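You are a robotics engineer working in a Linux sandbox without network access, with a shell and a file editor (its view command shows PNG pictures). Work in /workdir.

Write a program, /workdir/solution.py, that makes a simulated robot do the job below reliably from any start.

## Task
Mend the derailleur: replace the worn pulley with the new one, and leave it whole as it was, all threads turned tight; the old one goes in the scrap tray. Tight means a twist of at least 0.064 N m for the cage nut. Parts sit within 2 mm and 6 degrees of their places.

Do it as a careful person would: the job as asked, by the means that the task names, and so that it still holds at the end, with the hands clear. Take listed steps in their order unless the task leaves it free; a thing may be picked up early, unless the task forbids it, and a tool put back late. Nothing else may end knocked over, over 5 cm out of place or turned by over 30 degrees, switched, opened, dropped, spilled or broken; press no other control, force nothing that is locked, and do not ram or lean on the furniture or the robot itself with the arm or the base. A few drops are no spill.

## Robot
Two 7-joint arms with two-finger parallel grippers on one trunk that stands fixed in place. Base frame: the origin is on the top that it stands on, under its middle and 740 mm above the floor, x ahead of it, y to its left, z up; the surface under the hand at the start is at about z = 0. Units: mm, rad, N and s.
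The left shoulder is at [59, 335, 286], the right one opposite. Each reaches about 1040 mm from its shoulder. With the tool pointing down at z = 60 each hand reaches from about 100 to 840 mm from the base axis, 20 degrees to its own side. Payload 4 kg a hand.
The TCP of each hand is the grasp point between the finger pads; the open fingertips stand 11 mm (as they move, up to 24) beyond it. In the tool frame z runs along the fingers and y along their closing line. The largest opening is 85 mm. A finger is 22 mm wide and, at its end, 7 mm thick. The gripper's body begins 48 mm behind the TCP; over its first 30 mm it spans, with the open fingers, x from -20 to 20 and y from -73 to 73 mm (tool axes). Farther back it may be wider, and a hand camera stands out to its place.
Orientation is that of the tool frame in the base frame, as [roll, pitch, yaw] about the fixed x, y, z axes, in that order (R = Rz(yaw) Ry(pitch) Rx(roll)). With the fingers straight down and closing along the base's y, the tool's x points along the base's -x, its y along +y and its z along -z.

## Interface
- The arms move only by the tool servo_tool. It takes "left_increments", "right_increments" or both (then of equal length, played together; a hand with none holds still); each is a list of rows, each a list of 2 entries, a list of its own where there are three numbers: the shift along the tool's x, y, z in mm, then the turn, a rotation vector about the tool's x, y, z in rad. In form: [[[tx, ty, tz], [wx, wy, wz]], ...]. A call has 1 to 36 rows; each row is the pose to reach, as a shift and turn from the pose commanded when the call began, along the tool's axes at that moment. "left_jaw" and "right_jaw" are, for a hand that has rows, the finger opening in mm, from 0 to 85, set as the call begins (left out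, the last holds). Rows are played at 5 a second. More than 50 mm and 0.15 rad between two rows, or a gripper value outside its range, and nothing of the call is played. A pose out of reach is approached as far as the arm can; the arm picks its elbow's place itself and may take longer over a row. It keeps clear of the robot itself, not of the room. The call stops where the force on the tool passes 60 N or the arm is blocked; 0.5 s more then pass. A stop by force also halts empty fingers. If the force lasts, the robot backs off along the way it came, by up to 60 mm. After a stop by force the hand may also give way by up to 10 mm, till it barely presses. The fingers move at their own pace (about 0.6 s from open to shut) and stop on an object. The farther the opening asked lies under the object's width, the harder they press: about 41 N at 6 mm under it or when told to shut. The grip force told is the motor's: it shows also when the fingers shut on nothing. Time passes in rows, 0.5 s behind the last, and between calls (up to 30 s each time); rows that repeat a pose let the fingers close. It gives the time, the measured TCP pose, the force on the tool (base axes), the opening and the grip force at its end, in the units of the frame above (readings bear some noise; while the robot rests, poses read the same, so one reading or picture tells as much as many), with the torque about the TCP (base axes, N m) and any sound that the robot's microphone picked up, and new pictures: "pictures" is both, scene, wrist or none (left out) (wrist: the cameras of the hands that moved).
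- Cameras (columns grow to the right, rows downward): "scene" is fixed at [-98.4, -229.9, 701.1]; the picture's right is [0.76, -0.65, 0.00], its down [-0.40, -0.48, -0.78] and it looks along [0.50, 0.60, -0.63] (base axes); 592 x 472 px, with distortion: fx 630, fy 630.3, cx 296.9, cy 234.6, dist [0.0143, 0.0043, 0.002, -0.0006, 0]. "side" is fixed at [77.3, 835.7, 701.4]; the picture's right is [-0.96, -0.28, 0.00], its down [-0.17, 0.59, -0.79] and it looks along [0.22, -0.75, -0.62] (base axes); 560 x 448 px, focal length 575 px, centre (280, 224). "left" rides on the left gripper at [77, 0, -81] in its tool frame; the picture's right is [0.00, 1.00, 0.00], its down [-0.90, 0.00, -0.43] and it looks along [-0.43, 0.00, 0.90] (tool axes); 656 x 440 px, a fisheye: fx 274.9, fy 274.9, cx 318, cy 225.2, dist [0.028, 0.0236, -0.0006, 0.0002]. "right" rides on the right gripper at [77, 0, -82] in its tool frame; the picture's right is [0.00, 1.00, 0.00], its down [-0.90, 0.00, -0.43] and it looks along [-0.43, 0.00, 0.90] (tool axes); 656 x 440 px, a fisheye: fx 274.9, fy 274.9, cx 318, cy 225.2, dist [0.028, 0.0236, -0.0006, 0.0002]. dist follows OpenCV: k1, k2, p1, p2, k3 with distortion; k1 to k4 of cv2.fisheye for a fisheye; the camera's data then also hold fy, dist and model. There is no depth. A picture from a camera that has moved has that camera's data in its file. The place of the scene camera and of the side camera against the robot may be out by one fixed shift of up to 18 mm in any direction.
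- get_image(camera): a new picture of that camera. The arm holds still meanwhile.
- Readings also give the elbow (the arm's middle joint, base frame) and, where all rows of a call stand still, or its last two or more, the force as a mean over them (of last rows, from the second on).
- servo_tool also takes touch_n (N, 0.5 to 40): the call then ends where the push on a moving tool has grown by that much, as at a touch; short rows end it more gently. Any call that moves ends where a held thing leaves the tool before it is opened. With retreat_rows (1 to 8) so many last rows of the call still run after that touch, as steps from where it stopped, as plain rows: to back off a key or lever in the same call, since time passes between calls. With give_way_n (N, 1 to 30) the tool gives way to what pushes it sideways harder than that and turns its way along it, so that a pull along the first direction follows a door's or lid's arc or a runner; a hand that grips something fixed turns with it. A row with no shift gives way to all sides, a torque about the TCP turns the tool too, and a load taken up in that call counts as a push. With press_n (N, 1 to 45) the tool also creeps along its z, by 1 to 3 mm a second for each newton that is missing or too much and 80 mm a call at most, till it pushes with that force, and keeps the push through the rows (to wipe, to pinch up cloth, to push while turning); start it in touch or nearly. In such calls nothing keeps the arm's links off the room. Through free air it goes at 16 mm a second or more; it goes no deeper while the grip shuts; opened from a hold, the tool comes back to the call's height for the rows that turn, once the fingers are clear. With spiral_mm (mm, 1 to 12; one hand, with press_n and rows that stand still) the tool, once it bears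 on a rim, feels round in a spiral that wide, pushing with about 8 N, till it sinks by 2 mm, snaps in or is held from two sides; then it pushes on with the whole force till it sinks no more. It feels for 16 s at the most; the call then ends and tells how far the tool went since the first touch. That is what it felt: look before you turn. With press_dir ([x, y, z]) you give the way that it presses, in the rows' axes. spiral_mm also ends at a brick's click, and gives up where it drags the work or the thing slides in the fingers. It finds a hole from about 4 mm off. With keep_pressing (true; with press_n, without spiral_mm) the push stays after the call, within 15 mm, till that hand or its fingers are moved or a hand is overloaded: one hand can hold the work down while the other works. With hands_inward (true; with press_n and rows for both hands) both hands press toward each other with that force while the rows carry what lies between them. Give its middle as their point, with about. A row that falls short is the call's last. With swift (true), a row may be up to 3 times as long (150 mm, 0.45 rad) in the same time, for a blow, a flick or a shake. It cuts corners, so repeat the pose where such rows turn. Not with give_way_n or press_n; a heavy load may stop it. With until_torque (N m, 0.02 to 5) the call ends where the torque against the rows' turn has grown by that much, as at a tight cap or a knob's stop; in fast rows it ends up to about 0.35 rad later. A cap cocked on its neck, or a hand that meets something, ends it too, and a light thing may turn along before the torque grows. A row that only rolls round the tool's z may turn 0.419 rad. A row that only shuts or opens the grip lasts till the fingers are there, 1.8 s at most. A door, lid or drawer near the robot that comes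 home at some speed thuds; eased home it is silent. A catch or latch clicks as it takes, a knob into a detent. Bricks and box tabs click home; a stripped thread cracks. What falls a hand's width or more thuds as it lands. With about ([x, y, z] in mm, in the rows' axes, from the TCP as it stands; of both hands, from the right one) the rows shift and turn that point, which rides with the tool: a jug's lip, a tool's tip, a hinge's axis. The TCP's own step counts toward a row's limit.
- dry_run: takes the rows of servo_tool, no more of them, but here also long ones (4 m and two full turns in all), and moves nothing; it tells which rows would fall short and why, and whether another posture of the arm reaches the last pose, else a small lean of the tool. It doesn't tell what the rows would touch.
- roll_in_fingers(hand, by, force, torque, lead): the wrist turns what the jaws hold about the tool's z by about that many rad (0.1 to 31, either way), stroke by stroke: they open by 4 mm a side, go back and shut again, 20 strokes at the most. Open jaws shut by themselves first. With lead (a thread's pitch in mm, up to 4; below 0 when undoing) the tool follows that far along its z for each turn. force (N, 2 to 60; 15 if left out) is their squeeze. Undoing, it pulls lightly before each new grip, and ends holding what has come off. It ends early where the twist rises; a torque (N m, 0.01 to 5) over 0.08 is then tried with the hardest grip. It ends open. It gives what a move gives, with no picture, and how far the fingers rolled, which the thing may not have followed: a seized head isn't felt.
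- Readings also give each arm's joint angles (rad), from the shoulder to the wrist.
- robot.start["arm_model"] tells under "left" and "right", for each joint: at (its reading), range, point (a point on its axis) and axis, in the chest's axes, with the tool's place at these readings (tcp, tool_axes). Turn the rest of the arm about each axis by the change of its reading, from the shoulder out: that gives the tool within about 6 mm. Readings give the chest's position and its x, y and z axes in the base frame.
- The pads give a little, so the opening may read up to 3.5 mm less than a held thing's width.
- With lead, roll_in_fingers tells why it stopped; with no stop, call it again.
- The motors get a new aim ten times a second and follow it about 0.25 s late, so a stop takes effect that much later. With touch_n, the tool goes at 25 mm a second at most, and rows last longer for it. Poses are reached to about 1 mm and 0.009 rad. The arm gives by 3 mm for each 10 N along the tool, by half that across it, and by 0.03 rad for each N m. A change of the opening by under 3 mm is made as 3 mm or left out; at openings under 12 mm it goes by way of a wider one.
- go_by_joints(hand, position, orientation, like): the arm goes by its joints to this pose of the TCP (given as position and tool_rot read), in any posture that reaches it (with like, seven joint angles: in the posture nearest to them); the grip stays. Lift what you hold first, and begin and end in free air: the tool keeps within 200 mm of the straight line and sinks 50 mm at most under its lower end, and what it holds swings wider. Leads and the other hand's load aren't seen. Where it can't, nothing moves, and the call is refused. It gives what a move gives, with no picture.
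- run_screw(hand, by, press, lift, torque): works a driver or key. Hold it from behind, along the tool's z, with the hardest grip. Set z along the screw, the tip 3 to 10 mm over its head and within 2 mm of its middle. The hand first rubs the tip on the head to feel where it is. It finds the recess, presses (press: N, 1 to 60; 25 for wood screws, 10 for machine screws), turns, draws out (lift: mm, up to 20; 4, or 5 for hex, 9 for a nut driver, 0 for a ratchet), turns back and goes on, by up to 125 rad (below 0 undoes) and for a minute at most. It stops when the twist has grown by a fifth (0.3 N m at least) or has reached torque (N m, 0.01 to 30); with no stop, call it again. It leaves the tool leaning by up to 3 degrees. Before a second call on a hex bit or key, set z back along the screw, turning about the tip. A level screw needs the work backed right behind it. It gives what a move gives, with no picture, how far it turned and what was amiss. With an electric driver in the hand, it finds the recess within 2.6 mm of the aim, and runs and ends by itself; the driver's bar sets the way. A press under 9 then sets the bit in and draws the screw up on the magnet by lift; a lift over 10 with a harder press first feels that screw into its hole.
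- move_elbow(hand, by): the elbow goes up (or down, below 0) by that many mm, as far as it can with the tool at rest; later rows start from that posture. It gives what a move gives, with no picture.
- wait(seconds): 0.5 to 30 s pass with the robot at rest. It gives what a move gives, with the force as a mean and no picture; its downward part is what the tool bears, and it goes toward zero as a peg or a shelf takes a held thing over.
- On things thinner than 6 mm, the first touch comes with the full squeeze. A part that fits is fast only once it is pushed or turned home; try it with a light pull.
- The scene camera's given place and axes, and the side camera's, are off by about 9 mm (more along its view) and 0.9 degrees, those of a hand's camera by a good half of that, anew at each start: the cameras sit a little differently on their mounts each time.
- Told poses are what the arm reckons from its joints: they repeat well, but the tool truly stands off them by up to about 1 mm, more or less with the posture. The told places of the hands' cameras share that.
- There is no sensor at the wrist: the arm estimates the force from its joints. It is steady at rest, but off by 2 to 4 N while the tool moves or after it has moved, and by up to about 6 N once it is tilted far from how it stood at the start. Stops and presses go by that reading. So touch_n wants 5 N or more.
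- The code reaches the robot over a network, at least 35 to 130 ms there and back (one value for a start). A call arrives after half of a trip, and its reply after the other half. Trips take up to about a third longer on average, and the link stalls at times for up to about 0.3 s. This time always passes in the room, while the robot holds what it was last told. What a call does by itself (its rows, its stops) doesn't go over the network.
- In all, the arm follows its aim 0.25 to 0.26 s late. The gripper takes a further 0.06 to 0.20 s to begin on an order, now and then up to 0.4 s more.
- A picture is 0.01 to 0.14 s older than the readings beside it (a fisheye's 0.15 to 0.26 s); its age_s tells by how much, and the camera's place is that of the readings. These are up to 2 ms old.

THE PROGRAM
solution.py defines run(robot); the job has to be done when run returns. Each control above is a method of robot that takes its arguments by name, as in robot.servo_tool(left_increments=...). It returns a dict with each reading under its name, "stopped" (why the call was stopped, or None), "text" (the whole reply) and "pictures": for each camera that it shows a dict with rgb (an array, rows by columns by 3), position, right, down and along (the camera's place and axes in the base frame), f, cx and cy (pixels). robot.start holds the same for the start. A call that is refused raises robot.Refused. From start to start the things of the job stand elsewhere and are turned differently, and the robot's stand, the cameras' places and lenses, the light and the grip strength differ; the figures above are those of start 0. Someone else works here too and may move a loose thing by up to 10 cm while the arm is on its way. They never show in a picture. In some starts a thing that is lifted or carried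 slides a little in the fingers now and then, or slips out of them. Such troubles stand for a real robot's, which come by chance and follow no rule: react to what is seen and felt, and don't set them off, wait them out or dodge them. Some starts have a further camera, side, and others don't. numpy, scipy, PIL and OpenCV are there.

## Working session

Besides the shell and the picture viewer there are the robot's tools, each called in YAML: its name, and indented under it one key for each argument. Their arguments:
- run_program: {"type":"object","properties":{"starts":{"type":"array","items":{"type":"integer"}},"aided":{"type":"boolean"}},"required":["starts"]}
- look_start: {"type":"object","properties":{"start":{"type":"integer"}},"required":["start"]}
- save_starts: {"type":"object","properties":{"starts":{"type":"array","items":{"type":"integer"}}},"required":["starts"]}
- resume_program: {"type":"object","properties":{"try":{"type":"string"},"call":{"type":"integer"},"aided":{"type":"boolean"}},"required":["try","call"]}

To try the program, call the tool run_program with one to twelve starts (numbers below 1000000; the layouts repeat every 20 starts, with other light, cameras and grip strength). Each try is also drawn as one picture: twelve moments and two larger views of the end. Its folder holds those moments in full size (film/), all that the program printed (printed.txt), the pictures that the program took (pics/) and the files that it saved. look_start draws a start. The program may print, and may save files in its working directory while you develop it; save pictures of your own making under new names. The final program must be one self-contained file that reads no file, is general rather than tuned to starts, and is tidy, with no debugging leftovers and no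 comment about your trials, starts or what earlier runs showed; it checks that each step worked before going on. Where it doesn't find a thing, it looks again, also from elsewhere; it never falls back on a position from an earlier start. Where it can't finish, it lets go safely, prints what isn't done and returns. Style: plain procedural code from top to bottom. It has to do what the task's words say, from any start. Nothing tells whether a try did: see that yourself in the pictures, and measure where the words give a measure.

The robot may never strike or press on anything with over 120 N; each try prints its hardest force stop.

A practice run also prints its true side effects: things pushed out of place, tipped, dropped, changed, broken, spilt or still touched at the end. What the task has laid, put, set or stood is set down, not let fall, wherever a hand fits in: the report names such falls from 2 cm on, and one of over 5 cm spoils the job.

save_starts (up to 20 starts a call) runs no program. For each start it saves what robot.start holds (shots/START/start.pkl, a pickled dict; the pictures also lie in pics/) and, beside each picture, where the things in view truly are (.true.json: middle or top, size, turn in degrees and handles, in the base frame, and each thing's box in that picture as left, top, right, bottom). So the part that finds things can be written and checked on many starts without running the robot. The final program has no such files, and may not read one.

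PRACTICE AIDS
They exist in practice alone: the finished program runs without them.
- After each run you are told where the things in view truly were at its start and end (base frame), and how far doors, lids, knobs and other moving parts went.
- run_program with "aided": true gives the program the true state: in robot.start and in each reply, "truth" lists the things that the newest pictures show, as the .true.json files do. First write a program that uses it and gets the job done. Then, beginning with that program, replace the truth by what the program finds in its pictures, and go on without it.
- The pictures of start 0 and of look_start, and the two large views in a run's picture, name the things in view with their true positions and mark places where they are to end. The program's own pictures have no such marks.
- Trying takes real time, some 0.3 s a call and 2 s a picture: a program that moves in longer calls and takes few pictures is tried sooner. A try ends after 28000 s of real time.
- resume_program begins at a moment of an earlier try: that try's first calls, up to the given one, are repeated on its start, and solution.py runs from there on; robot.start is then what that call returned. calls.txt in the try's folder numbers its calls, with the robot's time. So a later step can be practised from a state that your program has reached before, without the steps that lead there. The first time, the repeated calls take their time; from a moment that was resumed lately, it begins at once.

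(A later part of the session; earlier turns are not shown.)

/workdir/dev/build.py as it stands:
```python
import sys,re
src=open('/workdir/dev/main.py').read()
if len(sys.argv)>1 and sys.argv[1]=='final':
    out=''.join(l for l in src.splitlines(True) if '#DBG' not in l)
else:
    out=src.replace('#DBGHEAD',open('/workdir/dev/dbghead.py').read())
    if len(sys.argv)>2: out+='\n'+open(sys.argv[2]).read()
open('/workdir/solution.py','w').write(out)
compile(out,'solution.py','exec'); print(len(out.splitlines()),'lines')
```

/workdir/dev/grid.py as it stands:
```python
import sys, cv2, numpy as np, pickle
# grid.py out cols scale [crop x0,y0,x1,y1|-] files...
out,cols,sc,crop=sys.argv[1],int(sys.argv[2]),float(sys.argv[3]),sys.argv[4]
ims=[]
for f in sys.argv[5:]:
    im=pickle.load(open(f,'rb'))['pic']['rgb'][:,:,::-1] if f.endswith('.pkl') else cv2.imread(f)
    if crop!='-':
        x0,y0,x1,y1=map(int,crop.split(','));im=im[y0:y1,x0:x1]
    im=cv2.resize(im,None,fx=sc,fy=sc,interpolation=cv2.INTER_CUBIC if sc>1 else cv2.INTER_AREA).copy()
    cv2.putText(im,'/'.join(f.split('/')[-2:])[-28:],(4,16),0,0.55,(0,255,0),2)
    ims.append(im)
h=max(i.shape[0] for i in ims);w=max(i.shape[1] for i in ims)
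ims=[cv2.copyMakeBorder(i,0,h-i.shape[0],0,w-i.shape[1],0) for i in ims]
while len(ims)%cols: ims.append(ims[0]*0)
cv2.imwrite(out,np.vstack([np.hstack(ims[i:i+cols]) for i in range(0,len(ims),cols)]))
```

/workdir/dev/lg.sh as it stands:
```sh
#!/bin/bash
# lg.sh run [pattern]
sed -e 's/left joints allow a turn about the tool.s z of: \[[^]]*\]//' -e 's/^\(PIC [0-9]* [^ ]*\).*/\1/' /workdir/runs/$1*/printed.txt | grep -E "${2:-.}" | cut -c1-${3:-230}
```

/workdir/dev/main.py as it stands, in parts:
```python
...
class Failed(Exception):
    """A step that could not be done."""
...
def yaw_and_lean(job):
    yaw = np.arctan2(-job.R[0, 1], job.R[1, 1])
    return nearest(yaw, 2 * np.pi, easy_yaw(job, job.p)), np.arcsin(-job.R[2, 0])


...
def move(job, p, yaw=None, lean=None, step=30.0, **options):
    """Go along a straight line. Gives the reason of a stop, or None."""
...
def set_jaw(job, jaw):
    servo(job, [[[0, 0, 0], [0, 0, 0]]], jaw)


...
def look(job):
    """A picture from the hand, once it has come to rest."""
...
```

run_program:
  starts: [15,2,11]
  aided: true

```text
start 15: the program ran to its end; ended at 539 s after 344 calls; force stops 0; side effects: none; picture: runs/014_start15/film.png
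truly, at the start (base frame, mm): dust shield middle [365.0, 82.0, 88.0], turned -90.0 degrees; pulley middle [255.0, -70.0, 21.0], turned -90.0 degrees; pulley middle [365.0, 18.0, 82.0], turned -90.0 degrees; outer cage plate middle [365.0, 50.0, 92.0], turned -90.0 degrees; cage nut middle [365.0, 82.0, 98.0], turned -90.0 degrees; cage nut middle [365.0, 18.0, 98.0], turned -90.0 degrees; worn pulley middle [365.0, 82.0, 82.0], turned -90.0 degrees; scrap tray top [375.0, -108.0, 13.0], turned -90.0 degrees; pedal cage frame middle [435.0, -255.0, 65.0], turned -90.0 degrees; scrap tray middle [375.0, -108.0, 22.0], turned -90.0 degrees; outer end plate middle [365.0, -255.0, 20.0], turned -90.0 degrees; tread block middle [440.0, -352.0, 53.0], turned -90.0 degrees; tread block middle [360.0, -352.0, 53.0], turned -90.0 degrees; black dust cap middle [298.0, -255.0, 22.0], turned -90.0 degrees; derailleur stand middle [365.0, 45.0, 56.0], turned -90.0 degrees; derailleur leaflet middle [612.0, 16.0, 133.0], turned -91.0 degrees
truly, at the end (base frame, mm): dust shield middle [242.0, 133.0, 11.0], turned -84.0 degrees; pulley middle [366.0, 81.0, 82.0], turned -82.0 degrees; dust shield middle [366.0, 17.0, 88.0], turned -90.0 degrees; pulley middle [366.0, 16.0, 82.0], turned -90.0 degrees; outer cage plate middle [337.0, 199.0, 11.0], turned -90.0 degrees; cage nut middle [407.0, 145.0, 14.0], turned 149.0 degrees; cage nut middle [451.0, 140.0, 14.0], turned 150.0 degrees; worn pulley middle [379.0, -114.0, 17.0], turned 90.0 degrees; scrap tray top [376.0, -109.0, 13.0], turned -90.0 degrees; scrap tray middle [376.0, -109.0, 22.0], turned -90.0 degrees; pedal cage frame middle [435.0, -255.0, 65.0], turned -90.0 degrees; derailleur stand middle [366.0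, 44.0, 56.0], turned -90.0 degrees; outer end plate middle [365.0, -255.0, 20.0], turned -90.0 degrees; black dust cap middle [298.0, -255.0, 22.0], turned -90.0 degrees; brass block nut middle [240.0, -225.0, 21.0], turned -90.0 degrees; derailleur board middle [351.0, 49.0, 11.0], turned -90.0 degrees
~~~~~~^^^^^^^^^^^
  File "solution.py", line 783, in put_on
    pick_up(job, part)
    ~~~~~~~^^^^^^^^^^^
  File "solution.py", line 715, in pick_up
    search_for(job, part)
    ~~~~~~~~~~^^^^^^^^^^^
  File "solution.py", line 750, in search_for
    raise Failed("the " + part.name + " is not where it was")
<run_path>.Failed: the dust shield is not where it was

PIC 35 dbg_failure/look dust_shield[242, 133, 11]/-84.0/0 pulley[366, 81, 82]/-82.0/0 pulley[366, 16, 82]/-90.0/0 outer_cage_plate[337, 199, 11]/-90.0/0 cage_nut[407, 145, 14]/149.0/0 cage_nut[451, 140, 14]/150.0/0 worn_pulley[379, -114, 17]/90.0/0 scrap_tray[376, -109, 13]/-90.0/None derailleur_stand[366, 44, 56]/-90.0/0 scrap_tray[376, -109, 22]/-90.0/0
  530.9 rt849 dbg_failure/surveys/look_at/fly/move p[366.1  66.5 258.8] e[ 0.4 -0.3 -0.4] F[1.3, 1.0, -0.5] Tz0.02 w48.9/0.1 left joints allow a turn about the tool's z of: [5.411, -1.92]
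  531.7 rt849 dbg_failure/surveys/look_at/fly p[365.9  66.7 258.6] e[ 0.2 -0.1 -0.6] F[1.2, 0.9, -0.5] Tz0.06 w48.9/0.0 
PIC 36 dbg_failure/surveys/look_at/look dust_shield[242, 133, 11]/-84.0/0 pulley[366, 81, 82]/-82.0/0 dust_shield[366, 17, 88]/-90.0/0 pulley[366, 16, 82]/-90.0/0 outer_cage_plate[337, 199, 11]/-90.0/0 cage_nut[407, 145, 14]/149.0/0 cage_nut[451, 140, 14]/150.0/0 worn_pulley[379, -114, 17]/90.0/0 scrap_tray[376, -109, 13]/-90.0/None derailleur_stand[366, 44, 56]/-90.0/0 scrap_tray[376, -109, 22]/-90.0/0
  534.6 rt851 dbg_failure/surveys/look_at/fly/move p[ 365.4 -103.   259. ] e[ 0.3  0.2 -0.2] F[0.5, 1.1, -0.1] Tz-0.03 w48.9/0.1 left joints allow a turn about the tool's z of: [6.283, -1.222]
  535.5 rt852 dbg_failure/surveys/look_at/fly p[ 365.  -103.1  258.6] e[-0.1  0.1 -0.6] F[0.7, 0.7, -0.4] Tz0.01 w48.9/0.1 
PIC 37 dbg_failure/surveys/look_at/look dust_shield[242, 133, 11]/-84.0/0 pulley[366, 81, 82]/-82.0/0 dust_shield[366, 17, 88]/-90.0/0 pulley[366, 16, 82]/-90.0/0 outer_cage_plate[337, 199, 11]/-90.0/0 cage_nut[407, 145, 14]/149.0/0 cage_nut[451, 140, 14]/150.0/0 worn_pulley[379, -114, 17]/90.0/0 scrap_tray[376, -109, 13]/-90.0/None scrap_tray[376, -109, 22]/-90.0/0 derailleur_stand[366, 44, 56]/-90.0/0
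  538.7 rt853 let_go/set_jaw p[ 364.9 -103.3  258.6] e[-0.2 -0.1 -0.6] F[0.9, 0.6, -0.4] Tz0.01 w58.1/0.1 left joints allow a turn about the tool's z of: [6.283, -1.222]
  539.4 rt854 let_go/move p[ 364.9 -103.3  258.6] e[-0.2 -0.1 -0.6] F[0.7, 0.7, -0.4] Tz0.01 w58.1/0.2 left joints allow a turn about the tool's z of: [6.283, -1.222]

start 2: the program ran to its end; ended at 606 s after 402 calls; force stops 0; side effects: none; picture: runs/014_start2/film.png
truly, at the start (base frame, mm): dust shield middle [315.0, 332.0, 88.0], turned -90.0 degrees; pulley middle [205.0, 180.0, 21.0], turned -90.0 degrees; dust shield middle [315.0, 268.0, 88.0], turned -90.0 degrees; pulley middle [315.0, 268.0, 82.0], turned -90.0 degrees; outer cage plate middle [315.0, 300.0, 92.0], turned -90.0 degrees; cage nut middle [315.0, 332.0, 98.0], turned -90.0 degrees; cage nut middle [315.0, 268.0, 98.0], turned -90.0 degrees; worn pulley middle [315.0, 332.0, 82.0], turned -90.0 degrees; scrap tray top [325.0, 142.0, 13.0], turned -90.0 degrees; pedal cage frame middle [385.0, -5.0, 65.0], turned -90.0 degrees; tread block middle [390.0, -102.0, 53.0], turned -90.0 degrees; tread block middle [310.0, -102.0, 53.0], turned -90.0 degrees; outer end plate middle [315.0, -5.0, 20.0], turned -90.0 degrees; chrome barrel middle [245.0, -102.0, 52.0], turned -90.0 degrees; black dust cap middle [248.0, -5.0, 22.0], turned -90.0 degrees; block board middle [290.0, -40.0, 14.0], turned -90.0 degrees
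truly, at the end (base frame, mm): dust shield middle [312.0, 333.0, 88.0], turned -92.0 degrees; pulley middle [312.0, 334.0, 82.0], turned 16.0 degrees; dust shield middle [314.0, 269.0, 88.0], turned -86.0 degrees; pulley middle [314.0, 269.0, 82.0], turned -87.0 degrees; outer cage plate middle [313.0, 302.0, 92.0], turned -88.0 degrees; cage nut middle [312.0, 333.0, 102.0], turned -111.0 degrees; cage nut middle [399.0, 391.0, 14.0], turned 150.0 degrees; worn pulley middle [322.0, 138.0, 17.0], turned -180.0 degrees; scrap tray top [325.0, 141.0, 13.0], turned -90.0 degrees; derailleur stand middle [313.0, 297.0, 56.0], turned -88.0 degrees; derailleur board middle [300.0, 299.0, 11.0], turned -90.0 degrees; derailleur leaflet middle [560.0, 311.0, 133.0], turned -89.0 degrees; scrap tray middle [325.0, 141.0, 22.0], turned -90.0 degrees; pedal cage frame middle [385.0, -5.0, 65.0], turned -90.0 degrees; brass block nut middle [190.0, 25.0, 21.0], turned -90.0 degrees; outer end plate middle [315.0, -5.0, 20.0], turned -90.0 degrees
w a turn about the tool's z of: [6.283, -2.793]
  592.0 rt941 screw_down/spin p[315.4 331.7 123.5] e[-0.2  0.6  0. ] F[-3.5, 2.1, -1.5] Tz0.16 w12.0/32.8 left joints allow a turn about the tool's z of: [2.618, -6.283]
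  593.8 rt944 screw_down/set_jaw p[315.4 331.6 123.5] e[-0.2  0.5  0. ] F[0.2, 0.0, 0.6] Tz0.14 w21.2/0.1 left joints allow a turn about the tool's z of: [2.618, -6.283]
  597.4 rt946 screw_down/spin p[315.3 329.8 123.9] e[-0.3 -1.3  0.4] F[-1.0, -0.5, 0.6] Tz0.04 w21.2/0.0 left joints allow a turn about the tool's z of: [6.283, -2.793]
  598.4 rt948 screw_down/set_jaw p[316.  330.7 124.2] e[ 0.4 -0.4  0.7] F[-1.4, -0.7, 0.6] Tz0.08 w12.0/32.7 left joints allow a turn about the tool's z of: [6.283, -2.793]
  599.9 rt954 screw_down/spin p[315.3 330.4 124. ] e[-0.3 -0.7  1.1] F[-0.2, -0.4, 0.2] Tz0.18 w12.0/32.7 left joints allow a turn about the tool's z of: [5.934, -3.665] | stopped in row 3 (left hand): the torque grew by the amount asked; the commanded pose is now the measured one
Not finished: Failed('the first cage nut jams on its thread')
Traceback (most recent call last):
  File "solution.py", line 919, in run
    mend(job)
    ~~~~^^^^^
  File "solution.py", line 909, in mend
    screw_down(job, nut)
    ~~~~~~~~~~^^^^^^^^^^
  File "solution.py", line 838, in screw_down
    raise Failed("the " + nut.name + " jams on its thread")
<run_path>.Failed: the first cage nut jams on its thread

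PIC 44 dbg_failure/look dust_shield[315, 331, 88]/-92.0/0 pulley[316, 331, 82]/16.0/0 dust_shield[315, 267, 88]/-90.0/0 pulley[315, 267, 82]/-90.0/0 outer_cage_plate[316, 300, 92]/-90.0/0 cage_nut[315, 331, 102]/-112.0/0 cage_nut[399, 391, 14]/150.0/0 worn_pulley[322, 138, 17]/-180.0/0 scrap_tray[325, 141, 13]/-90.0/None derailleur_stand[315, 295, 56]/-90.0/0 scrap_tray[325, 141, 22]/-90.0/0
  603.0 rt965 dbg_failure/surveys/look_at/fly/move p[315.7 330.5 146.7] e[0.4 0.1 0.4] F[0.2, 0.9, 0.9] Tz0.1 w0.0/24.8 left joints allow a turn about the tool's z of: [5.934, -3.665] | stopped in row 2 (left hand): the held thing left the tool; the commanded pose is now the measured one
dbg failure Failed('the hand was stopped while rising')
  604.2 rt965 let_go/set_jaw p[315.7 330.6 146.6] e[ 0.   0.1 -0.1] F[0.6, 0.8, 0.7] Tz0.11 w10.1/0.0 left joints allow a turn about the tool's z of: [5.934, -3.665]
  606.0 rt966 let_go/move p[315.5 331.  260.1] e[-0.2  0.5  0.8] F[-0.9, 1.5, 0.9] Tz0.12 w10.1/0.1 left joints allow a turn about the tool's z of: [4.363, -1.745]

start 11: the program ran to its end; ended at 484 s after 313 calls; force stops 0; side effects: none; picture: runs/014_start11/film.png
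truly, at the start (base frame, mm): dust shield middle [315.0, 432.0, 77.0], turned -90.0 degrees; dust shield middle [315.0, 432.0, 88.0], turned -90.0 degrees; pulley middle [205.0, 280.0, 21.0], turned -90.0 degrees; dust shield middle [315.0, 368.0, 77.0], turned -90.0 degrees; dust shield middle [315.0, 368.0, 88.0], turned -90.0 degrees; pulley middle [315.0, 368.0, 82.0], turned -90.0 degrees; outer cage plate middle [315.0, 400.0, 92.0], turned -90.0 degrees; cage nut middle [315.0, 432.0, 98.0], turned -90.0 degrees; cage nut middle [315.0, 368.0, 98.0], turned -90.0 degrees; worn pulley middle [315.0, 432.0, 82.0], turned -90.0 degrees; scrap tray top [325.0, 242.0, 13.0], turned -90.0 degrees; tread block middle [390.0, -2.0, 53.0], turned -90.0 degrees; tread block middle [310.0, -2.0, 53.0], turned -90.0 degrees; pedal cage frame middle [385.0, 95.0, 65.0], turned -90.0 degrees; chrome barrel middle [245.0, -2.0, 52.0], turned -90.0 degrees; derailleur leaflet middle [563.0, 399.0, 133.0], turned -90.0 degrees
truly, at the end (base frame, mm): dust shield middle [265.0, 554.0, 11.0], turned -71.0 degrees; pulley middle [316.0, 432.0, 82.0], turned 16.0 degrees; dust shield middle [315.0, 368.0, 77.0], turned -90.0 degrees; dust shield middle [315.0, 368.0, 88.0], turned -90.0 degrees; pulley middle [315.0, 367.0, 82.0], turned -90.0 degrees; outer cage plate middle [286.0, 550.0, 11.0], turned -90.0 degrees; cage nut middle [354.0, 497.0, 14.0], turned 90.0 degrees; cage nut middle [398.0, 490.0, 14.0], turned 90.0 degrees; worn pulley middle [325.0, 240.0, 17.0], turned -180.0 degrees; scrap tray top [325.0, 242.0, 13.0], turned -90.0 degrees; scrap tray middle [325.0, 242.0, 22.0], turned -90.0 degrees; pedal cage frame middle [385.0, 95.0, 65.0], turned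 -90.0 degrees; derailleur stand middle [315.0, 395.0, 56.0], turned -90.0 degrees; outer end plate middle [315.0, 95.0, 20.0], turned -90.0 degrees; black dust cap middle [248.0, 95.0, 22.0], turned -90.0 degrees; brass block nut middle [190.0, 125.0, 21.0], turned -90.0 degrees
ust_shield[265, 554, 11]/-71.0/0 pulley[316, 432, 82]/16.0/0 dust_shield[315, 368, 77]/-90.0/0 dust_shield[315, 368, 88]/-90.0/0 pulley[315, 367, 82]/-90.0/0 outer_cage_plate[286, 550, 11]/-90.0/0 cage_nut[354, 497, 14]/90.0/0 cage_nut[398, 490, 14]/90.0/0 worn_pulley[325, 240, 17]/-180.0/0 scrap_tray[325, 242, 13]/-90.0/None derailleur_stand[315, 395, 56]/-90.0/0 scrap_tray[325, 242, 22]/-90.0/0
  473.9 rt790 dbg_failure/surveys/look_at/fly/move p[233.5 551.2 146.1] e[-0.4  0.1  0.2] F[-2.3, 1.9, -0.4] Tz-0.21 w0.0/31.2 left joints allow a turn about the tool's z of: [5.411, -4.014]
  476.1 rt792 dbg_failure/surveys/look_at/fly/move p[314.5 419.2 259.3] e[-0.3  0.   0.4] F[-2.0, 2.1, -1.6] Tz-0.21 w0.0/31.6 left joints allow a turn about the tool's z of: [4.189, -1.745]
  476.8 rt792 dbg_failure/surveys/look_at/fly p[314.5 419.  259.3] e[-0.3 -0.2  0.4] F[-2.3, 1.7, -1.5] Tz-0.21 w0.0/31.3 
PIC 34 dbg_failure/surveys/look_at/look dust_shield[316, 432, 77]/-90.0/0 dust_shield[265, 554, 11]/-71.0/0 pulley[316, 432, 82]/16.0/0 dust_shield[315, 368, 77]/-90.0/0 dust_shield[315, 368, 88]/-90.0/0 pulley[315, 367, 82]/-90.0/0 outer_cage_plate[286, 550, 11]/-90.0/0 cage_nut[354, 497, 14]/90.0/0 cage_nut[398, 490, 14]/90.0/0 worn_pulley[325, 240, 17]/-180.0/0 scrap_tray[325, 242, 13]/-90.0/None derailleur_stand[315, 395, 56]/-90.0/0 scrap_tray[325, 242, 22]/-90.0/0
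  479.9 rt794 dbg_failure/surveys/look_at/fly/move p[314.3 248.6 259. ] e[-0.2 -0.6  0.1] F[-1.6, 3.9, -0.2] Tz-0.09 w0.0/31.7 left joints allow a turn about the tool's z of: [4.887, -1.222]
  480.7 rt795 dbg_failure/surveys/look_at/fly p[314.3 249.1 259. ] e[-0.2 -0.1  0.1] F[-1.6, 4.0, -0.2] Tz-0.09 w0.0/31.5 
PIC 35 dbg_failure/surveys/look_at/look dust_shield[316, 432, 77]/-90.0/0 dust_shield[265, 554, 11]/-71.0/0 pulley[316, 432, 82]/16.0/0 dust_shield[315, 368, 77]/-90.0/0 dust_shield[315, 368, 88]/-90.0/0 pulley[315, 367, 82]/-90.0/0 outer_cage_plate[286, 550, 11]/-90.0/0 cage_nut[354, 497, 14]/90.0/0 cage_nut[398, 490, 14]/90.0/0 worn_pulley[325, 240, 17]/-180.0/0 scrap_tray[325, 242, 13]/-90.0/None scrap_tray[325, 242, 22]/-90.0/0 derailleur_stand[315, 395, 56]/-90.0/0
  482.9 rt796 let_go/set_jaw p[314.3 249.1 258.9] e[-0.2 -0.1  0. ] F[-1.9, 4.0, 0.0] Tz-0.08 w9.9/0.0 left joints allow a turn about the tool's z of: [4.887, -1.222]
  483.7 rt797 let_go/move p[314.3 249.1 258.9] e[-0.2 -0.1  0. ] F[-1.7, 3.9, 0.1] Tz-0.08 w9.9/0.1 left joints allow a turn about the tool's z of: [4.887, -1.222]
```

```bash
cd /workdir; for s in 15 11; do echo == $s; dev/lg.sh 014_start$s '^## [^C]|Failed|left the|rose|out of' 200 | grep -v 'calibrated'; done
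```

```text
== 15
## studs [[-32.454   0.682]
## gripped first cage nut [ 0.07 -0.22 25.74] seen [ 1.6  -0.27  9.  ] 0.6441209892760603
## in hand first cage nut [0.02 0.52 0.  ] 0.6322677820146636 0.6441209892760603
## park first cage nut [406.863 144.84   10.064] -1.799893106811794
## gripped second cage nut [ 0.05  0.14 24.24] seen [0.81 1.44 9.  ] 0.6363455172080047
## in hand second cage nut [0.02 0.36 0.  ] 0.574464818442212 0.6363455172080047
## park second cage nut [450.863 138.84   10.064] -0.19957249948432576
## gripped cage plate [ 0.07 -0.09 24.34] seen [ 0.48 -0.03  4.  ] 0.698209609595075
## in hand cage plate [0.05 0.07 0.  ] 0.8143291095482352 0.698209609595075
## park cage plate [336.863 198.84   10.064] -0.49988200840062547
## gripped dust shield [-0.11  0.08 24.14] seen [0.56 0.04 3.6 ] 0.6946512960210794
## in hand dust shield [-0.47  0.33  0.  ] 0.635927005959373 0.6946512960210794
## park dust shield [284.863 196.84   10.064] -0.9001621686345516
## gripped worn pulley [-0.26  0.72 21.84] seen [ 0.24 -0.19  8.  ] 0.39845373236075493
## in hand worn pulley [-0.08  0.23  0.  ] 0.5581099639139437 0.39845373236075493
## scrap -0.6002955138707833
## crossing new pulley [255.31 -72.64  22.06] [255.65 -72.38  24.22] 0.6272639426981006 0.4906846636034558 0.6619515127029124
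## gripped new pulley [ 0.11  0.13 21.78] seen [1.18 0.35 8.  ] 0.6879494007481729
## in hand new pulley [-0.09 -0.02  0.  ] 0.6693165854196182 0.6879494007481729
## put on new pulley 10.461004416106022
## in hand new pulley [-0.07 -0.03  0.  ] 0.6845531604579465 0.6879494007481729
## put on new pulley 10.561004416106016
## in hand new pulley [-0.06 -0.09  0.  ] 0.6665636461783698 0.6879494007481729
## put on new pulley -1.0389955838939784
## crossing dust shield [285.71 196.12  12.76] [285.41 196.1   12.26] 0.6144218121208442 0.9598944823661114 0.9446722554957333
Not finished: Failed('the dust shield is not where it was')
    raise Failed("the " + part.name + " is not where it was")
<run_path>.Failed: the dust shield is not where it was
== 11
## studs [[-31.512   0.689]
## gripped first cage nut [-0.11  0.07 25.04] seen [-0.76  0.27  9.  ] 0.7550506541784567
## in hand first cage nut [0.04 0.15 0.  ] 0.4913070055715839 0.7550506541784567
## park first cage nut [354.191 496.242   9.764] -0.5004283631282007
## gripped second cage nut [-0.04 -0.07 24.74] seen [-0.99  0.65  9.  ] 0.7082484226459596
## in hand second cage nut [ 0.01 -0.32  0.  ] 0.524725341886891 0.7082484226459596
## park second cage nut [398.191 490.242   9.764] -0.6002628219965018
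## gripped cage plate [-0.37 -0.09 24.54] seen [0.1  0.46 4.  ] 0.5892696979817145
## in hand cage plate [-0.21 -1.19  0.  ] 0.676661142497469 0.5892696979817145
## park cage plate [286.191 550.242   9.764] -0.8991867429385252
## gripped dust shield [ 0.06 -0.18 24.14] seen [ 0.32 -0.55  3.6 ] 0.6134097933760407
## in hand dust shield [-0.13  0.85  0.  ] 0.5445066089813192 0.6134097933760407
## park dust shield [234.191 550.242   9.764] -0.9997472469144668
## gripped worn pulley [ 0.67  0.2  22.44] seen [-0.27 -0.62  8.  ] 0.516502122371555
## in hand worn pulley [ 0.05 -0.01  0.  ] 0.6155927228630128 0.516502122371555
## scrap -0.7003466927504292
## crossing new pulley [204.02 280.44  21.76] [204.83 280.01  24.13] 0.23297400551159875 0.5500599540163704 0.6228989134772037
## gripped new pulley [ 0.07  0.02 22.55] seen [-1.05 -0.33  8.  ] 0.6508064183962987
## in hand new pulley [0.   0.02 0.  ] 0.5672662703352169 0.6508064183962987
## put on new pulley -1.0292618204607749
## crossing dust shield [234.09 550.71  12.36] [233.95 551.    14.16] 0.3329150919848638 0.8797686581159213 0.9607877808801394
## gripped dust shield [-0.12  0.51 24.53] seen [-0.25 -0.    3.6 ] 0.6275051120739025
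  470.9 rt788 put_on/pick_up/feel/move p[233.9 551.1  45.6] e[0.  0.1 0. ] F[0.2, 1.7, -1.1] Tz-0.19 w0.0/32.2  | stopped in row 5 (left hand): the held thing left the tool; the commanded pose is now 
```

```bash
cd /workdir; dev/lg.sh 014_start2 '^## [^C]|Failed|left the|out of' 200; dev/lg.sh 014_start2 'screw_down|put_on/feel' 200 | tail -28
```

```text
## calibrated 94.26364791498325 [  0.559   0.697  -1.986   0.01    0.001   0.007 315.5   332.05  315.431 268.351] [ 0.   0.  -0.1  0.1  0.3 -0.   0.   0.1 -0.1 -0.1 -0.1 -0.2  0.2 -0.2 -0.2  0.2 -0.  
## studs [[-31.655   0.442]
## gripped first cage nut [-0.07  0.23 24.74] seen [0.04 0.44 9.  ] 0.5764218349254964
## in hand first cage nut [0.14 0.42 0.  ] 0.5376122838562211 0.5764218349254964
## park first cage nut [354.997 398.395  10.164] -0.39985262066902294
## gripped second cage nut [-0.15  0.18 24.94] seen [0.15 0.89 9.  ] 0.669201215174286
## in hand second cage nut [0.25 0.12 0.  ] 0.5724652659359752 0.669201215174286
## park second cage nut [398.997 390.395  10.164] -0.8998558178552827
## gripped cage plate [ 0.06 -0.24 25.24] seen [0.26 0.32 4.  ] 0.5955574991066391
## in hand cage plate [ 0.05 -1.02  0.  ] 0.756316745779659 0.5955574991066391
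## park cage plate [286.997 450.395  10.164] -0.5996471331293947
## gripped dust shield [-0.09 -0.33 23.84] seen [ 0.38 -0.03  3.6 ] 0.6428334945329168
## in hand dust shield [-0.19  1.06  0.  ] 0.6053675640345961 0.6428334945329168
## park dust shield [214.997 122.395  10.164] -0.9002023100021717
## gripped worn pulley [-0.41 -0.12 22.74] seen [-0.01 -0.06  8.  ] 0.41602891465732816
## in hand worn pulley [ 0.04 -0.01  0.  ] 0.598604425935524 0.41602891465732816
## scrap -0.9990634165825156
## crossing new pulley [204.91 180.27  22.16] [205.32 179.78  24.61] 0.626901224113409 0.4943146181130548 0.5365698651032723
## gripped new pulley [ 0.25 -0.05 22.09] seen [-0.42 -0.13  8.  ] 0.672630654529697
## in hand new pulley [-0.05  0.02  0.  ] 0.6216017094757331 0.672630654529697
## put on new pulley -0.747073172342624
## crossing dust shield [215.06 122.64  12.86] [215.16 122.81  13.84] 0.2027168486500146 0.8409713905729714 0.7317313283348139
## gripped dust shield [ 0.1  -0.22 23.93] seen [0.19 0.29 3.6 ] 0.7902456259850473
## in hand dust shield [-0.13  0.58  0.  ] 0.5085473174189883 0.7902456259850473
## put on dust shield 0.7058772465728964
## crossing cage plate [286.93 449.49  13.56] [286.89 448.99  10.66] 0.09524051461441783 0.6801954950642074 0.8041897547967793
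## crossing cage plate [286.28 449.38  13.56] [286.48 449.03  11.49] 0.4231644991661131 0.6432418268593358 0.8265405625659937
## gripped cage plate [ 0.18  0.24 24.28] seen [-0.17  0.59  4.  ] 0.6709955366649197
## in hand cage plate [-0.15  0.96  0.  ] 0.6506685141168569 0.6709955366649197
## put on cage plate 0.15144551630949366
## crossing first cage nut [355.29 397.67  18.76] [355.44 397.26  16.39] 0.3239459249813117 0.9168846400434627 0.9267774612880791
## gripped first cage nut [-0.07 -0.27 24.48] seen [0.42 0.54 9.  ] 0.6611768748058626
## in hand first cage nut [0.22 0.11 0.  ] 0.48691611908861965 0.6611768748058626
## put on first cage nut 0.2536945045034713
Not finished: Failed('the first cage nut jams on its thread')
    raise Failed("the " + nut.name + " jams on its thread")
<run_path>.Failed: the first cage nut jams on its thread
  603.0 rt965 dbg_failure/surveys/look_at/fly/move p[315.7 330.5 146.7] e[0.4 0.1 0.4] F[0.2, 0.9, 0.9] Tz0.1 w0.0/24.8  | stopped in row 2 (left hand): the held thing left the tool; the commanded pos
dbg failure Failed('the hand was stopped while rising')
  451.2 rt748 put_on/feel/move p[315.4 334.  128.1] e[-0.3  0.1 -0. ] F[0.0, 0.4, 0.6] Tz0.17 w43.3/32.3 
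  455.5 rt751 put_on/feel/move p[315.5 334.  109.5] e[-0.2  0.1 -0.1] F[-0.5, 1.8, -0.2] Tz0.06 w43.3/32.7 
  458.7 rt760 put_on/feel/move p[315.7 334.3  99.4] e[0.  0.4 8.3] F[-0.7, -0.3, -0.1] Tz0.05 w43.3/32.5  | stopped in row 13 (left hand): the force on the tool changed by as much as was asked; the co
  491.7 rt800 put_on/feel/move p[315.6 330.9 130.3] e[ 0.  -0.1  0.1] F[-0.1, -0.3, 1.3] Tz0.11 w22.9/33.2 
  495.2 rt803 put_on/feel/move p[315.4 330.8 115.5] e[-0.2 -0.2 -0.2] F[0.1, 0.4, -0.1] Tz0.04 w22.9/32.3 
  497.4 rt810 put_on/feel/move p[315.8 330.7 110.9] e[ 0.2 -0.3  9.7] F[0.4, 1.1, 1.2] Tz-0.02 w22.9/32.8  | stopped in row 8 (left hand): the force on the tool changed by as much as was asked; the co
  549.5 rt868 put_on/feel/move p[315.8 298.5 130.3] e[-0.  -0.4 -0.2] F[0.4, 0.3, 0.6] Tz0.07 w16.0/33.4 
  552.7 rt875 put_on/feel/move p[315.4 298.5 118. ] e[-0.4 -0.4 -0. ] F[-0.2, 0.5, 0.5] Tz0.1 w16.0/32.9 
  554.7 rt881 put_on/feel/move p[315.9 298.7 114.7] e[ 0.1 -0.2  9.2] F[-0.9, 1.1, 0.4] Tz0.09 w16.0/33.1  | stopped in row 7 (left hand): the force on the tool changed by as much as was asked; the co
  585.1 rt915 put_on/feel/move p[315.8 330.8 131.1] e[0.3 0.1 0.4] F[-0.6, 0.0, 0.2] Tz0.24 w12.0/32.4 
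  587.4 rt921 put_on/feel/move p[315.6 331.1 124. ] e[0.1 0.4 9.3] F[-0.4, 0.6, 1.7] Tz0.23 w12.0/32.8  | stopped in row 9 (left hand): the force on the tool changed by as much as was asked; the comma
  588.2 rt924 screw_down/set_jaw p[315.6 331.1 124. ] e[0. 0. 0.] F[-0.6, 0.5, 1.5] Tz0.23 w12.0/32.9 
  592.0 rt941 screw_down/spin p[315.4 331.7 123.5] e[-0.2  0.6  0. ] F[-3.5, 2.1, -1.5] Tz0.16 w12.0/32.8 
  593.8 rt944 screw_down/set_jaw p[315.4 331.6 123.5] e[-0.2  0.5  0. ] F[0.2, 0.0, 0.6] Tz0.14 w21.2/0.1 
  597.4 rt946 screw_down/spin p[315.3 329.8 123.9] e[-0.3 -1.3  0.4] F[-1.0, -0.5, 0.6] Tz0.04 w21.2/0.0 
  598.4 rt948 screw_down/set_jaw p[316.  330.7 124.2] e[ 0.4 -0.4  0.7] F[-1.4, -0.7, 0.6] Tz0.08 w12.0/32.7 
  599.9 rt954 screw_down/spin p[315.3 330.4 124. ] e[-0.3 -0.7  1.1] F[-0.2, -0.4, 0.2] Tz0.18 w12.0/32.7  | stopped in row 3 (left hand): the torque grew by the amount asked; the commanded pose is no
    screw_down(job, nut)
  File "solution.py", line 838, in screw_down
```

```bash
cd /workdir; ls -la --time-style=full-iso runs/014_start*/v001.pkl runs/014_start*/printed.txt; sed -e 's/left joints allow a turn about the tool.s z of: \[[^]]*\]//' runs/014_start15/printed.txt | sed -n '/CHECK ck_put_on_dust/,/Not finished/p' | cut -c1-220 | tail -32;  sed -e 's/left joints allow a turn about the tool.s z of: \[[^]]*\]//' runs/014_start11/printed.txt | sed -n '/CHECK ck_put_on_dust/,/Not finished/p' | cut -c1-220 | tail -22
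```

```text
-rw-r--r-- 1 agent agent  65777 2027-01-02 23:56:29.029175892 +0000 runs/014_start11/printed.txt
-rw-r--r-- 1 agent agent 871476 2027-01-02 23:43:18.225429665 +0000 runs/014_start11/v001.pkl
-rw-r--r-- 1 agent agent  64991 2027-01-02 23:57:26.432917840 +0000 runs/014_start15/printed.txt
-rw-r--r-- 1 agent agent 871030 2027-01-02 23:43:20.994232236 +0000 runs/014_start15/v001.pkl
-rw-r--r-- 1 agent agent  77777 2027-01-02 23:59:18.592048533 +0000 runs/014_start2/printed.txt
-rw-r--r-- 1 agent agent 871161 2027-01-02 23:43:17.956314133 +0000 runs/014_start2/v001.pkl
## CHECK ck_put_on_dust_shield.pkl 502.9
  503.8 rt826 put_on/pick_up/look_at/fly/move p[366.4  80.2 146.3] e[0.7 0.5 0.1] F[1.7, -0.2, -0.2] Tz0.11 w52.4/0.0 
  505.3 rt827 put_on/pick_up/look_at/fly/move p[284.6 156.7 146.2] e[0.  0.3 0. ] F[2.1, -0.2, 1.5] Tz0.0 w48.3/0.0 
  506.2 rt827 put_on/pick_up/look_at/fly p[284.1 156.4 145.9] e[-0.5 -0.  -0.3] F[1.9, -0.1, 1.6] Tz-0.16 w48.3/0.1 
PIC 32 put_on/pick_up/look_at/look dust_shield[285, 198, 11]/-90.0/0 pulley[366, 81, 82]/-82.0/0 pulley[366, 16, 82]/-90.0/0 outer_cage_plate[337, 199, 11]/-90.0/0 cage_nut[407, 145, 14]/149.0/0 cage_nut[451, 140, 14]/15
   fit 32 1 put_on/pick_up/match [285.71 196.12  12.76] 1.978 score 0.96
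  509.6 rt829 put_on/pick_up/fly/move p[285.6 196.3 146.2] e[-0.1  0.2  0. ] F[0.6, 2.0, 0.7] Tz-0.09 w48.3/0.1 
  510.4 rt830 put_on/pick_up/fly p[285.7 196.1 146. ] e[-0.  -0.  -0.2] F[0.0, 2.1, 0.4] Tz-0.06 w48.3/0.1 
  511.8 rt830 put_on/pick_up/move p[285.6 196.2  74.9] e[-0.1  0.1 -0.5] F[1.4, 0.8, -0.2] Tz-0.02 w48.3/0.3 
PIC 33 put_on/pick_up/look dust_shield[285, 198, 11]/-90.0/0 pulley[366, 81, 82]/-82.0/0 pulley[366, 16, 82]/-90.0/0 outer_cage_plate[337, 199, 11]/-90.0/0 cage_nut[407, 145, 14]/149.0/0 cage_nut[451, 140, 14]/150.0/0 wo
   fit 33 1 put_on/pick_up/match [285.15 196.43  12.76] 1.763 score 0.94
## crossing dust shield [285.71 196.12  12.76] [285.41 196.1   12.26] 0.6144218121208442 0.9598944823661114 0.9446722554957333
  515.2 rt832 put_on/pick_up/move p[285.7 196.2  75.5] e[-0.  -0.1  0.1] F[1.4, 0.7, -0.2] Tz-0.01 w28.4/0.1 
  517.8 rt834 put_on/pick_up/land/feel/move p[285.6 196.7  37. ] e[-0.1  0.4 -0.4] F[2.0, 1.2, -0.1] Tz-0.11 w28.4/0.0 
  520.0 rt840 put_on/pick_up/land/feel/move p[285.4 196.3  32.5] e[-0.3  0.   9.1] F[1.2, 1.9, 1.0] Tz-0.15 w28.4/0.0  | stopped in row 8 (left hand): the force on the tool changed by as much as was asked; the commanded 
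  520.8 rt843 put_on/pick_up/move p[285.3 196.1  33.5] e[-0.1 -0.2 -0.3] F[2.1, 1.3, 0.1] Tz-0.12 w28.4/0.1 
  522.0 rt844 put_on/pick_up/grip/set_jaw p[285.3 196.1  33.5] e[-0.1 -0.2 -0.3] F[2.2, 1.4, 0.0] Tz-0.12 w0.0/17.7 
  523.1 rt844 put_on/pick_up/grip/set_jaw p[285.2 196.1  33.5] e[-0.2 -0.2 -0.3] F[2.2, 1.5, 0.1] Tz-0.12 w28.9/0.1 
  524.9 rt845 put_on/pick_up/look_at/fly/move p[284.7 196.9 146.1] e[-0.7  0.6 -0.1] F[1.2, 1.4, 0.5] Tz0.06 w28.9/0.1 
  525.9 rt846 put_on/pick_up/look_at/fly/move p[281.  155.9 146.1] e[ 0.   0.1 -0.1] F[0.1, 0.4, 1.2] Tz-0.03 w48.9/0.2 
  526.8 rt846 put_on/pick_up/look_at/fly p[280.9 156.1 146. ] e[-0.1  0.3 -0.2] F[0.1, 0.1, 0.9] Tz-0.07 w48.9/0.1 
PIC 34 put_on/pick_up/look_at/look dust_shield[242, 133, 11]/-84.0/0 pulley[366, 81, 82]/-82.0/0 pulley[366, 16, 82]/-90.0/0 outer_cage_plate[337, 199, 11]/-90.0/0 cage_nut[407, 145, 14]/149.0/0 cage_nut[451, 140, 14]/15
   fit 34 1 put_on/pick_up/match [295.55 184.01  12.76] 5.513 score 0.06
Not finished: Failed('the dust shield is not where it was')
## CHECK ck_put_on_dust_shield.pkl 448.9
  449.9 rt757 put_on/pick_up/look_at/fly/move p[315.6 438.6 146.6] e[0.4 0.8 0.7] F[-1.7, 0.9, -1.2] Tz-0.14 w53.2/0.0 
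  451.3 rt758 put_on/pick_up/look_at/fly/move p[234.4 509.6 146.2] e[ 0.2 -0.3  0.3] F[-0.5, 0.6, 2.0] Tz0.02 w48.4/0.1 
  452.1 rt758 put_on/pick_up/look_at/fly p[234.5 509.9 145.3] e[ 0.3 -0.  -0.6] F[-0.7, 0.9, 1.4] Tz-0.04 w48.4/0.0 
PIC 30 put_on/pick_up/look_at/look dust_shield[316, 432, 77]/-90.0/0 dust_shield[234, 550, 11]/-90.0/0 pulley[316, 432, 82]/16.0/0 dust_shield[315, 368, 77]/-90.0/0 dust_shield[315, 368, 88]/-90.0/0 pulley[315, 367, 82]/
   fit 30 1 put_on/pick_up/match [234.09 550.71  12.36] 7.101 score 0.88
  455.6 rt760 put_on/pick_up/fly/move p[233.7 551.2 145.4] e[-0.4  0.5 -0.5] F[-0.3, 0.4, 0.3] Tz-0.05 w48.4/0.0 
  456.4 rt761 put_on/pick_up/fly p[234.  550.4 145.5] e[-0.1 -0.3 -0.4] F[-0.3, 0.2, 0.4] Tz-0.05 w48.4/0.1 
  457.8 rt761 put_on/pick_up/move p[234.1 550.9  75.2] e[0.  0.2 0.1] F[-0.6, 2.8, -2.2] Tz0.02 w48.4/0.0 
PIC 31 put_on/pick_up/look dust_shield[316, 432, 77]/-90.0/0 dust_shield[234, 550, 11]/-90.0/0 pulley[316, 432, 82]/16.0/0 dust_shield[315, 368, 77]/-90.0/0 dust_shield[315, 368, 88]/-90.0/0 pulley[315, 367, 82]/-90.0/0 
   fit 31 1 put_on/pick_up/match [233.78 550.05  12.36] 7.262 score 0.96
## crossing dust shield [234.09 550.71  12.36] [233.95 551.    14.16] 0.3329150919848638 0.8797686581159213 0.9607877808801394
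  461.2 rt764 put_on/pick_up/move p[233.9 550.4  75.1] e[-0.2 -0.5  0. ] F[-0.6, 2.7, -1.5] Tz0.02 w28.4/0.1 
  463.8 rt765 put_on/pick_up/land/feel/move p[234.1 551.   37. ] e[-0.   0.1 -0.1] F[0.7, 1.9, 0.4] Tz0.01 w28.4/0.0 
  466.4 rt772 put_on/pick_up/land/feel/move p[233.9 551.   32.3] e[-0.2  0.1  9.2] F[0.4, 2.4, -0.2] Tz-0.05 w28.4/0.1  | stopped in row 10 (left hand): the force on the tool changed by as much as was asked; the commande
  467.1 rt775 put_on/pick_up/move p[233.7 550.8  33.6] e[-0.2 -0.2  0. ] F[-1.4, 1.6, -1.5] Tz-0.05 w28.4/0.0 
  468.3 rt779 put_on/pick_up/grip/set_jaw p[233.6 550.9  33.8] e[-0.3 -0.1  0.2] F[-1.7, 1.5, -0.6] Tz-0.06 w22.9/43.1 
PIC 32 put_on/pick_up/grip/look dust_shield[316, 432, 77]/-90.0/0 dust_shield[234, 551, 11]/-89.0/0 pulley[316, 432, 82]/16.0/0 dust_shield[315, 368, 77]/-90.0/0 dust_shield[315, 368, 88]/-90.0/0 pulley[315, 367, 82]/-90
   fit 32 1 put_on/pick_up/grip/match [233.86 550.87  12.87] -1.449 score 0.63
## gripped dust shield [-0.12  0.51 24.53] seen [-0.25 -0.    3.6 ] 0.6275051120739025
  470.9 rt788 put_on/pick_up/feel/move p[233.9 551.1  45.6] e[0.  0.1 0. ] F[0.2, 1.7, -1.1] Tz-0.19 w0.0/32.2  | stopped in row 5 (left hand): the held thing left the tool; the commanded pose is now the measured one
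Not finished: Lost()
```

```bash
cd /workdir; sed -e 's/left joints allow a turn about the tool.s z of: \[[^]]*\]//' runs/014_start15/printed.txt | sed -n '/CHECK ck_put_on_new/,/CHECK ck_put_on_dust/p' | grep -E 'PIC|put_on/feel|put on|fit' | cut -c1-250 | tail -28; python3 dev/grid.py dev/o1.png 3 0.8 - runs/014_start15/v{007,028,031,032,033,034}.pkl runs/014_start11/v{030,031,032}.pkl
```

```text
PIC 27 put_on/pick_up/look dust_shield[285, 198, 11]/-90.0/0 pulley[255, -71, 21]/-90.0/0 dust_shield[366, 17, 88]/-90.0/0 pulley[366, 16, 82]/-90.0/0 outer_cage_plate[337, 199, 11]/-90.0/0 cage_nut[407, 145, 14]/149.0/0 cage_nut[451, 140, 14]/150.0/
   fit 27 1 put_on/pick_up/match [255.76 -73.6   22.06] 0.275 score 0.66
PIC 28 put_on/pick_up/grip/look dust_shield[285, 198, 11]/-90.0/0 pulley[256, -71, 21]/-90.0/1 pulley[366, 16, 82]/-90.0/0 outer_cage_plate[337, 199, 11]/-90.0/0 cage_nut[407, 145, 14]/149.0/0 cage_nut[451, 140, 14]/150.0/0 worn_pulley[379, -114, 17]
   fit 28 1 put_on/pick_up/grip/match [256.52 -71.97  24.22] 0.280 score 0.69
PIC 29 put_on/sight_stand/look_at/look dust_shield[365, 81, 77]/-90.0/0 dust_shield[285, 198, 11]/-90.0/0 pulley[366, -4, 129]/-81.0/1 dust_shield[366, 17, 88]/-90.0/0 pulley[366, 16, 82]/-90.0/0 outer_cage_plate[337, 199, 11]/-90.0/0 cage_nut[407, 1
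   fit 29 1 put_on/sight_stand/match [366.18  46.26  29.56] -1.574 score 0.84
   fit 29 2 put_on/sight_stand/match [365.7   47.82  29.56] -1.574 score 0.78
   fit 29 3 put_on/slide_in_fingers/match [256.42 -71.98  24.22] 0.281 score 0.67
  463.5 rt773 put_on/feel/move p[366.2  80.3 127.4] e[-0.3  0.1 -0.5] F[1.9, 0.6, 0.5] Tz0.03 w43.5/21.6 
  468.0 rt777 put_on/feel/move p[366.6  80.  110.4] e[ 0.1 -0.2  1. ] F[-0.4, 0.3, 3.3] Tz-0.12 w43.5/22.1 
  469.3 rt781 put_on/feel/move p[366.6  80.1 110.4] e[ 0.1 -0.1 19.5] F[0.2, 0.4, 0.9] Tz-0.18 w43.5/21.4  | stopped in row 3 (left hand): the force on the tool changed by as much as was asked; the commanded pose now lies on the row's line, as far al
## put on new pulley 10.461004416106022
PIC 30 put_on/sight_stand/look_at/look dust_shield[365, 81, 77]/-90.0/0 dust_shield[285, 198, 11]/-90.0/0 pulley[366, -4, 130]/-81.0/1 dust_shield[366, 17, 88]/-90.0/0 pulley[366, 16, 82]/-90.0/0 outer_cage_plate[337, 199, 11]/-90.0/0 cage_nut[407, 1
   fit 30 1 put_on/sight_stand/match [366.15  46.09  29.56] -1.576 score 0.84
   fit 30 2 put_on/sight_stand/match [365.76  47.54  29.56] -1.574 score 0.78
   fit 30 3 put_on/slide_in_fingers/match [256.45 -71.99  24.22] 0.282 score 0.68
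  477.5 rt790 put_on/feel/move p[366.1  80.6 127.4] e[-0.4  0.7 -0.5] F[0.5, 1.5, 1.1] Tz-0.14 w43.5/21.7 
  481.9 rt794 put_on/feel/move p[366.9  79.7 110.6] e[ 0.4 -0.2  1.2] F[0.4, 1.2, 4.9] Tz0.0 w43.5/22.0 
  483.2 rt798 put_on/feel/move p[366.9  79.8 110.5] e[ 0.4 -0.1 19.6] F[0.8, 1.1, 2.3] Tz0.07 w43.5/22.3  | stopped in row 4 (left hand): the force on the tool changed by as much as was asked; the commanded pose now lies on the row's line, as far alo
## put on new pulley 10.561004416106016
PIC 31 put_on/sight_stand/look_at/look dust_shield[365, 81, 77]/-90.0/0 dust_shield[285, 198, 11]/-90.0/0 pulley[366, -4, 129]/-81.0/1 dust_shield[366, 17, 88]/-90.0/0 pulley[366, 16, 82]/-90.0/0 outer_cage_plate[337, 199, 11]/-90.0/0 cage_nut[407, 1
   fit 31 1 put_on/sight_stand/match [366.06  46.32  29.56] -1.576 score 0.84
   fit 31 2 put_on/sight_stand/match [365.6   47.67  29.56] -1.574 score 0.78
   fit 31 3 put_on/slide_in_fingers/match [256.45 -72.05  24.22] 0.283 score 0.67
  492.4 rt806 put_on/feel/move p[365.7  80.2 127.8] e[-0.7  0.2 -0.1] F[1.3, 0.9, 1.3] Tz0.03 w43.5/21.8 
  496.8 rt810 put_on/feel/move p[365.8  79.7 109.8] e[-0.6 -0.3  0.4] F[0.4, -0.5, 2.8] Tz-0.16 w43.5/21.3 
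  500.3 rt823 put_on/feel/move p[365.7  79.7  98.9] e[-0.7 -0.3  8. ] F[0.8, -0.6, 1.9] Tz0.1 w43.5/22.1  | stopped in row 15 (left hand): the force on the tool changed by as much as was asked; the commanded pose now lies on the row's line, as far al
## put on new pulley -1.0389955838939784
```

View /workdir/dev/o1.png

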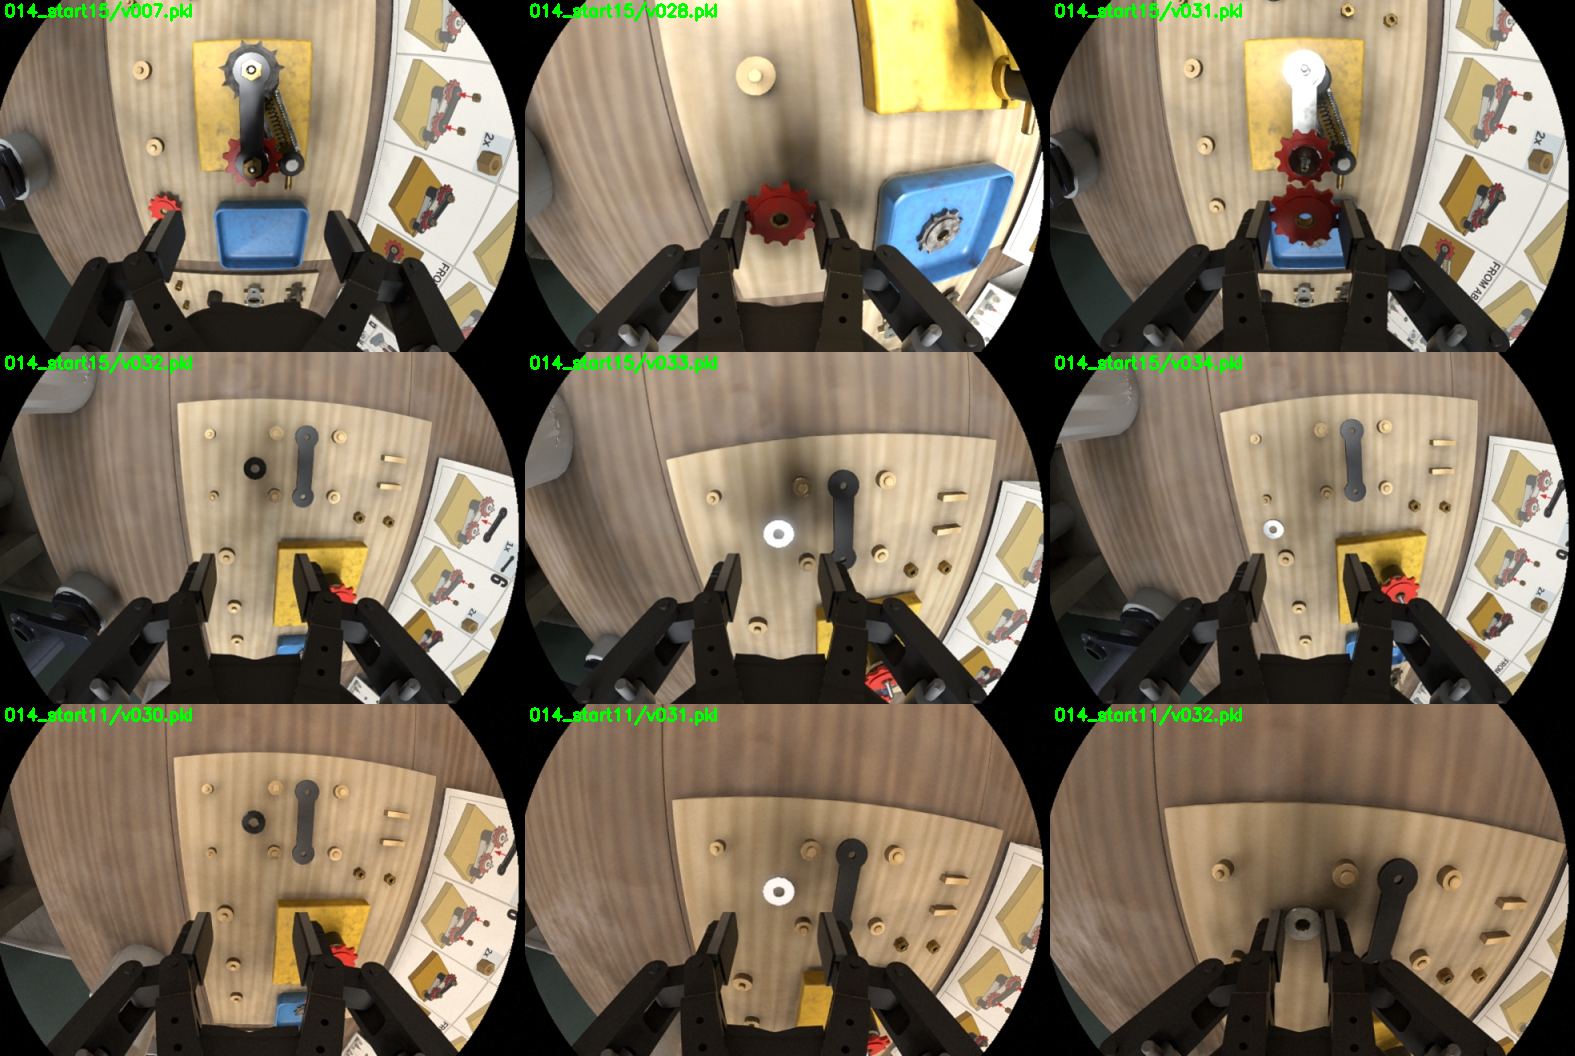

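```bash
cd /workdir; grep -E ' (51[0-9]|52[0-3])\.[0-9] s' runs/014_start15/calls.txt; cat > /tmp/tail.py <<'E'
def mend(job):
    job.level=94.16
    print(job.p, yaw_and_lean(job))
    look(job)
    move(job,job.p+[0,0,-1.3]); look(job)
    set_jaw(job,0); look(job)
    raise Failed('end')
def dbg_failure(job): pass
E
python3 dev/build.py dbg /tmp/tail.py
```

```text
316 510.4 s go_by_joints
317 511.8 s servo_tool
318 512.9 s wait
319 513.9 s wait
320 514.0 s get_image
321 515.2 s servo_tool
322 517.8 s servo_tool
323 520.0 s servo_tool
324 520.8 s servo_tool
325 522.0 s servo_tool
326 523.1 s servo_tool
933 lines
```

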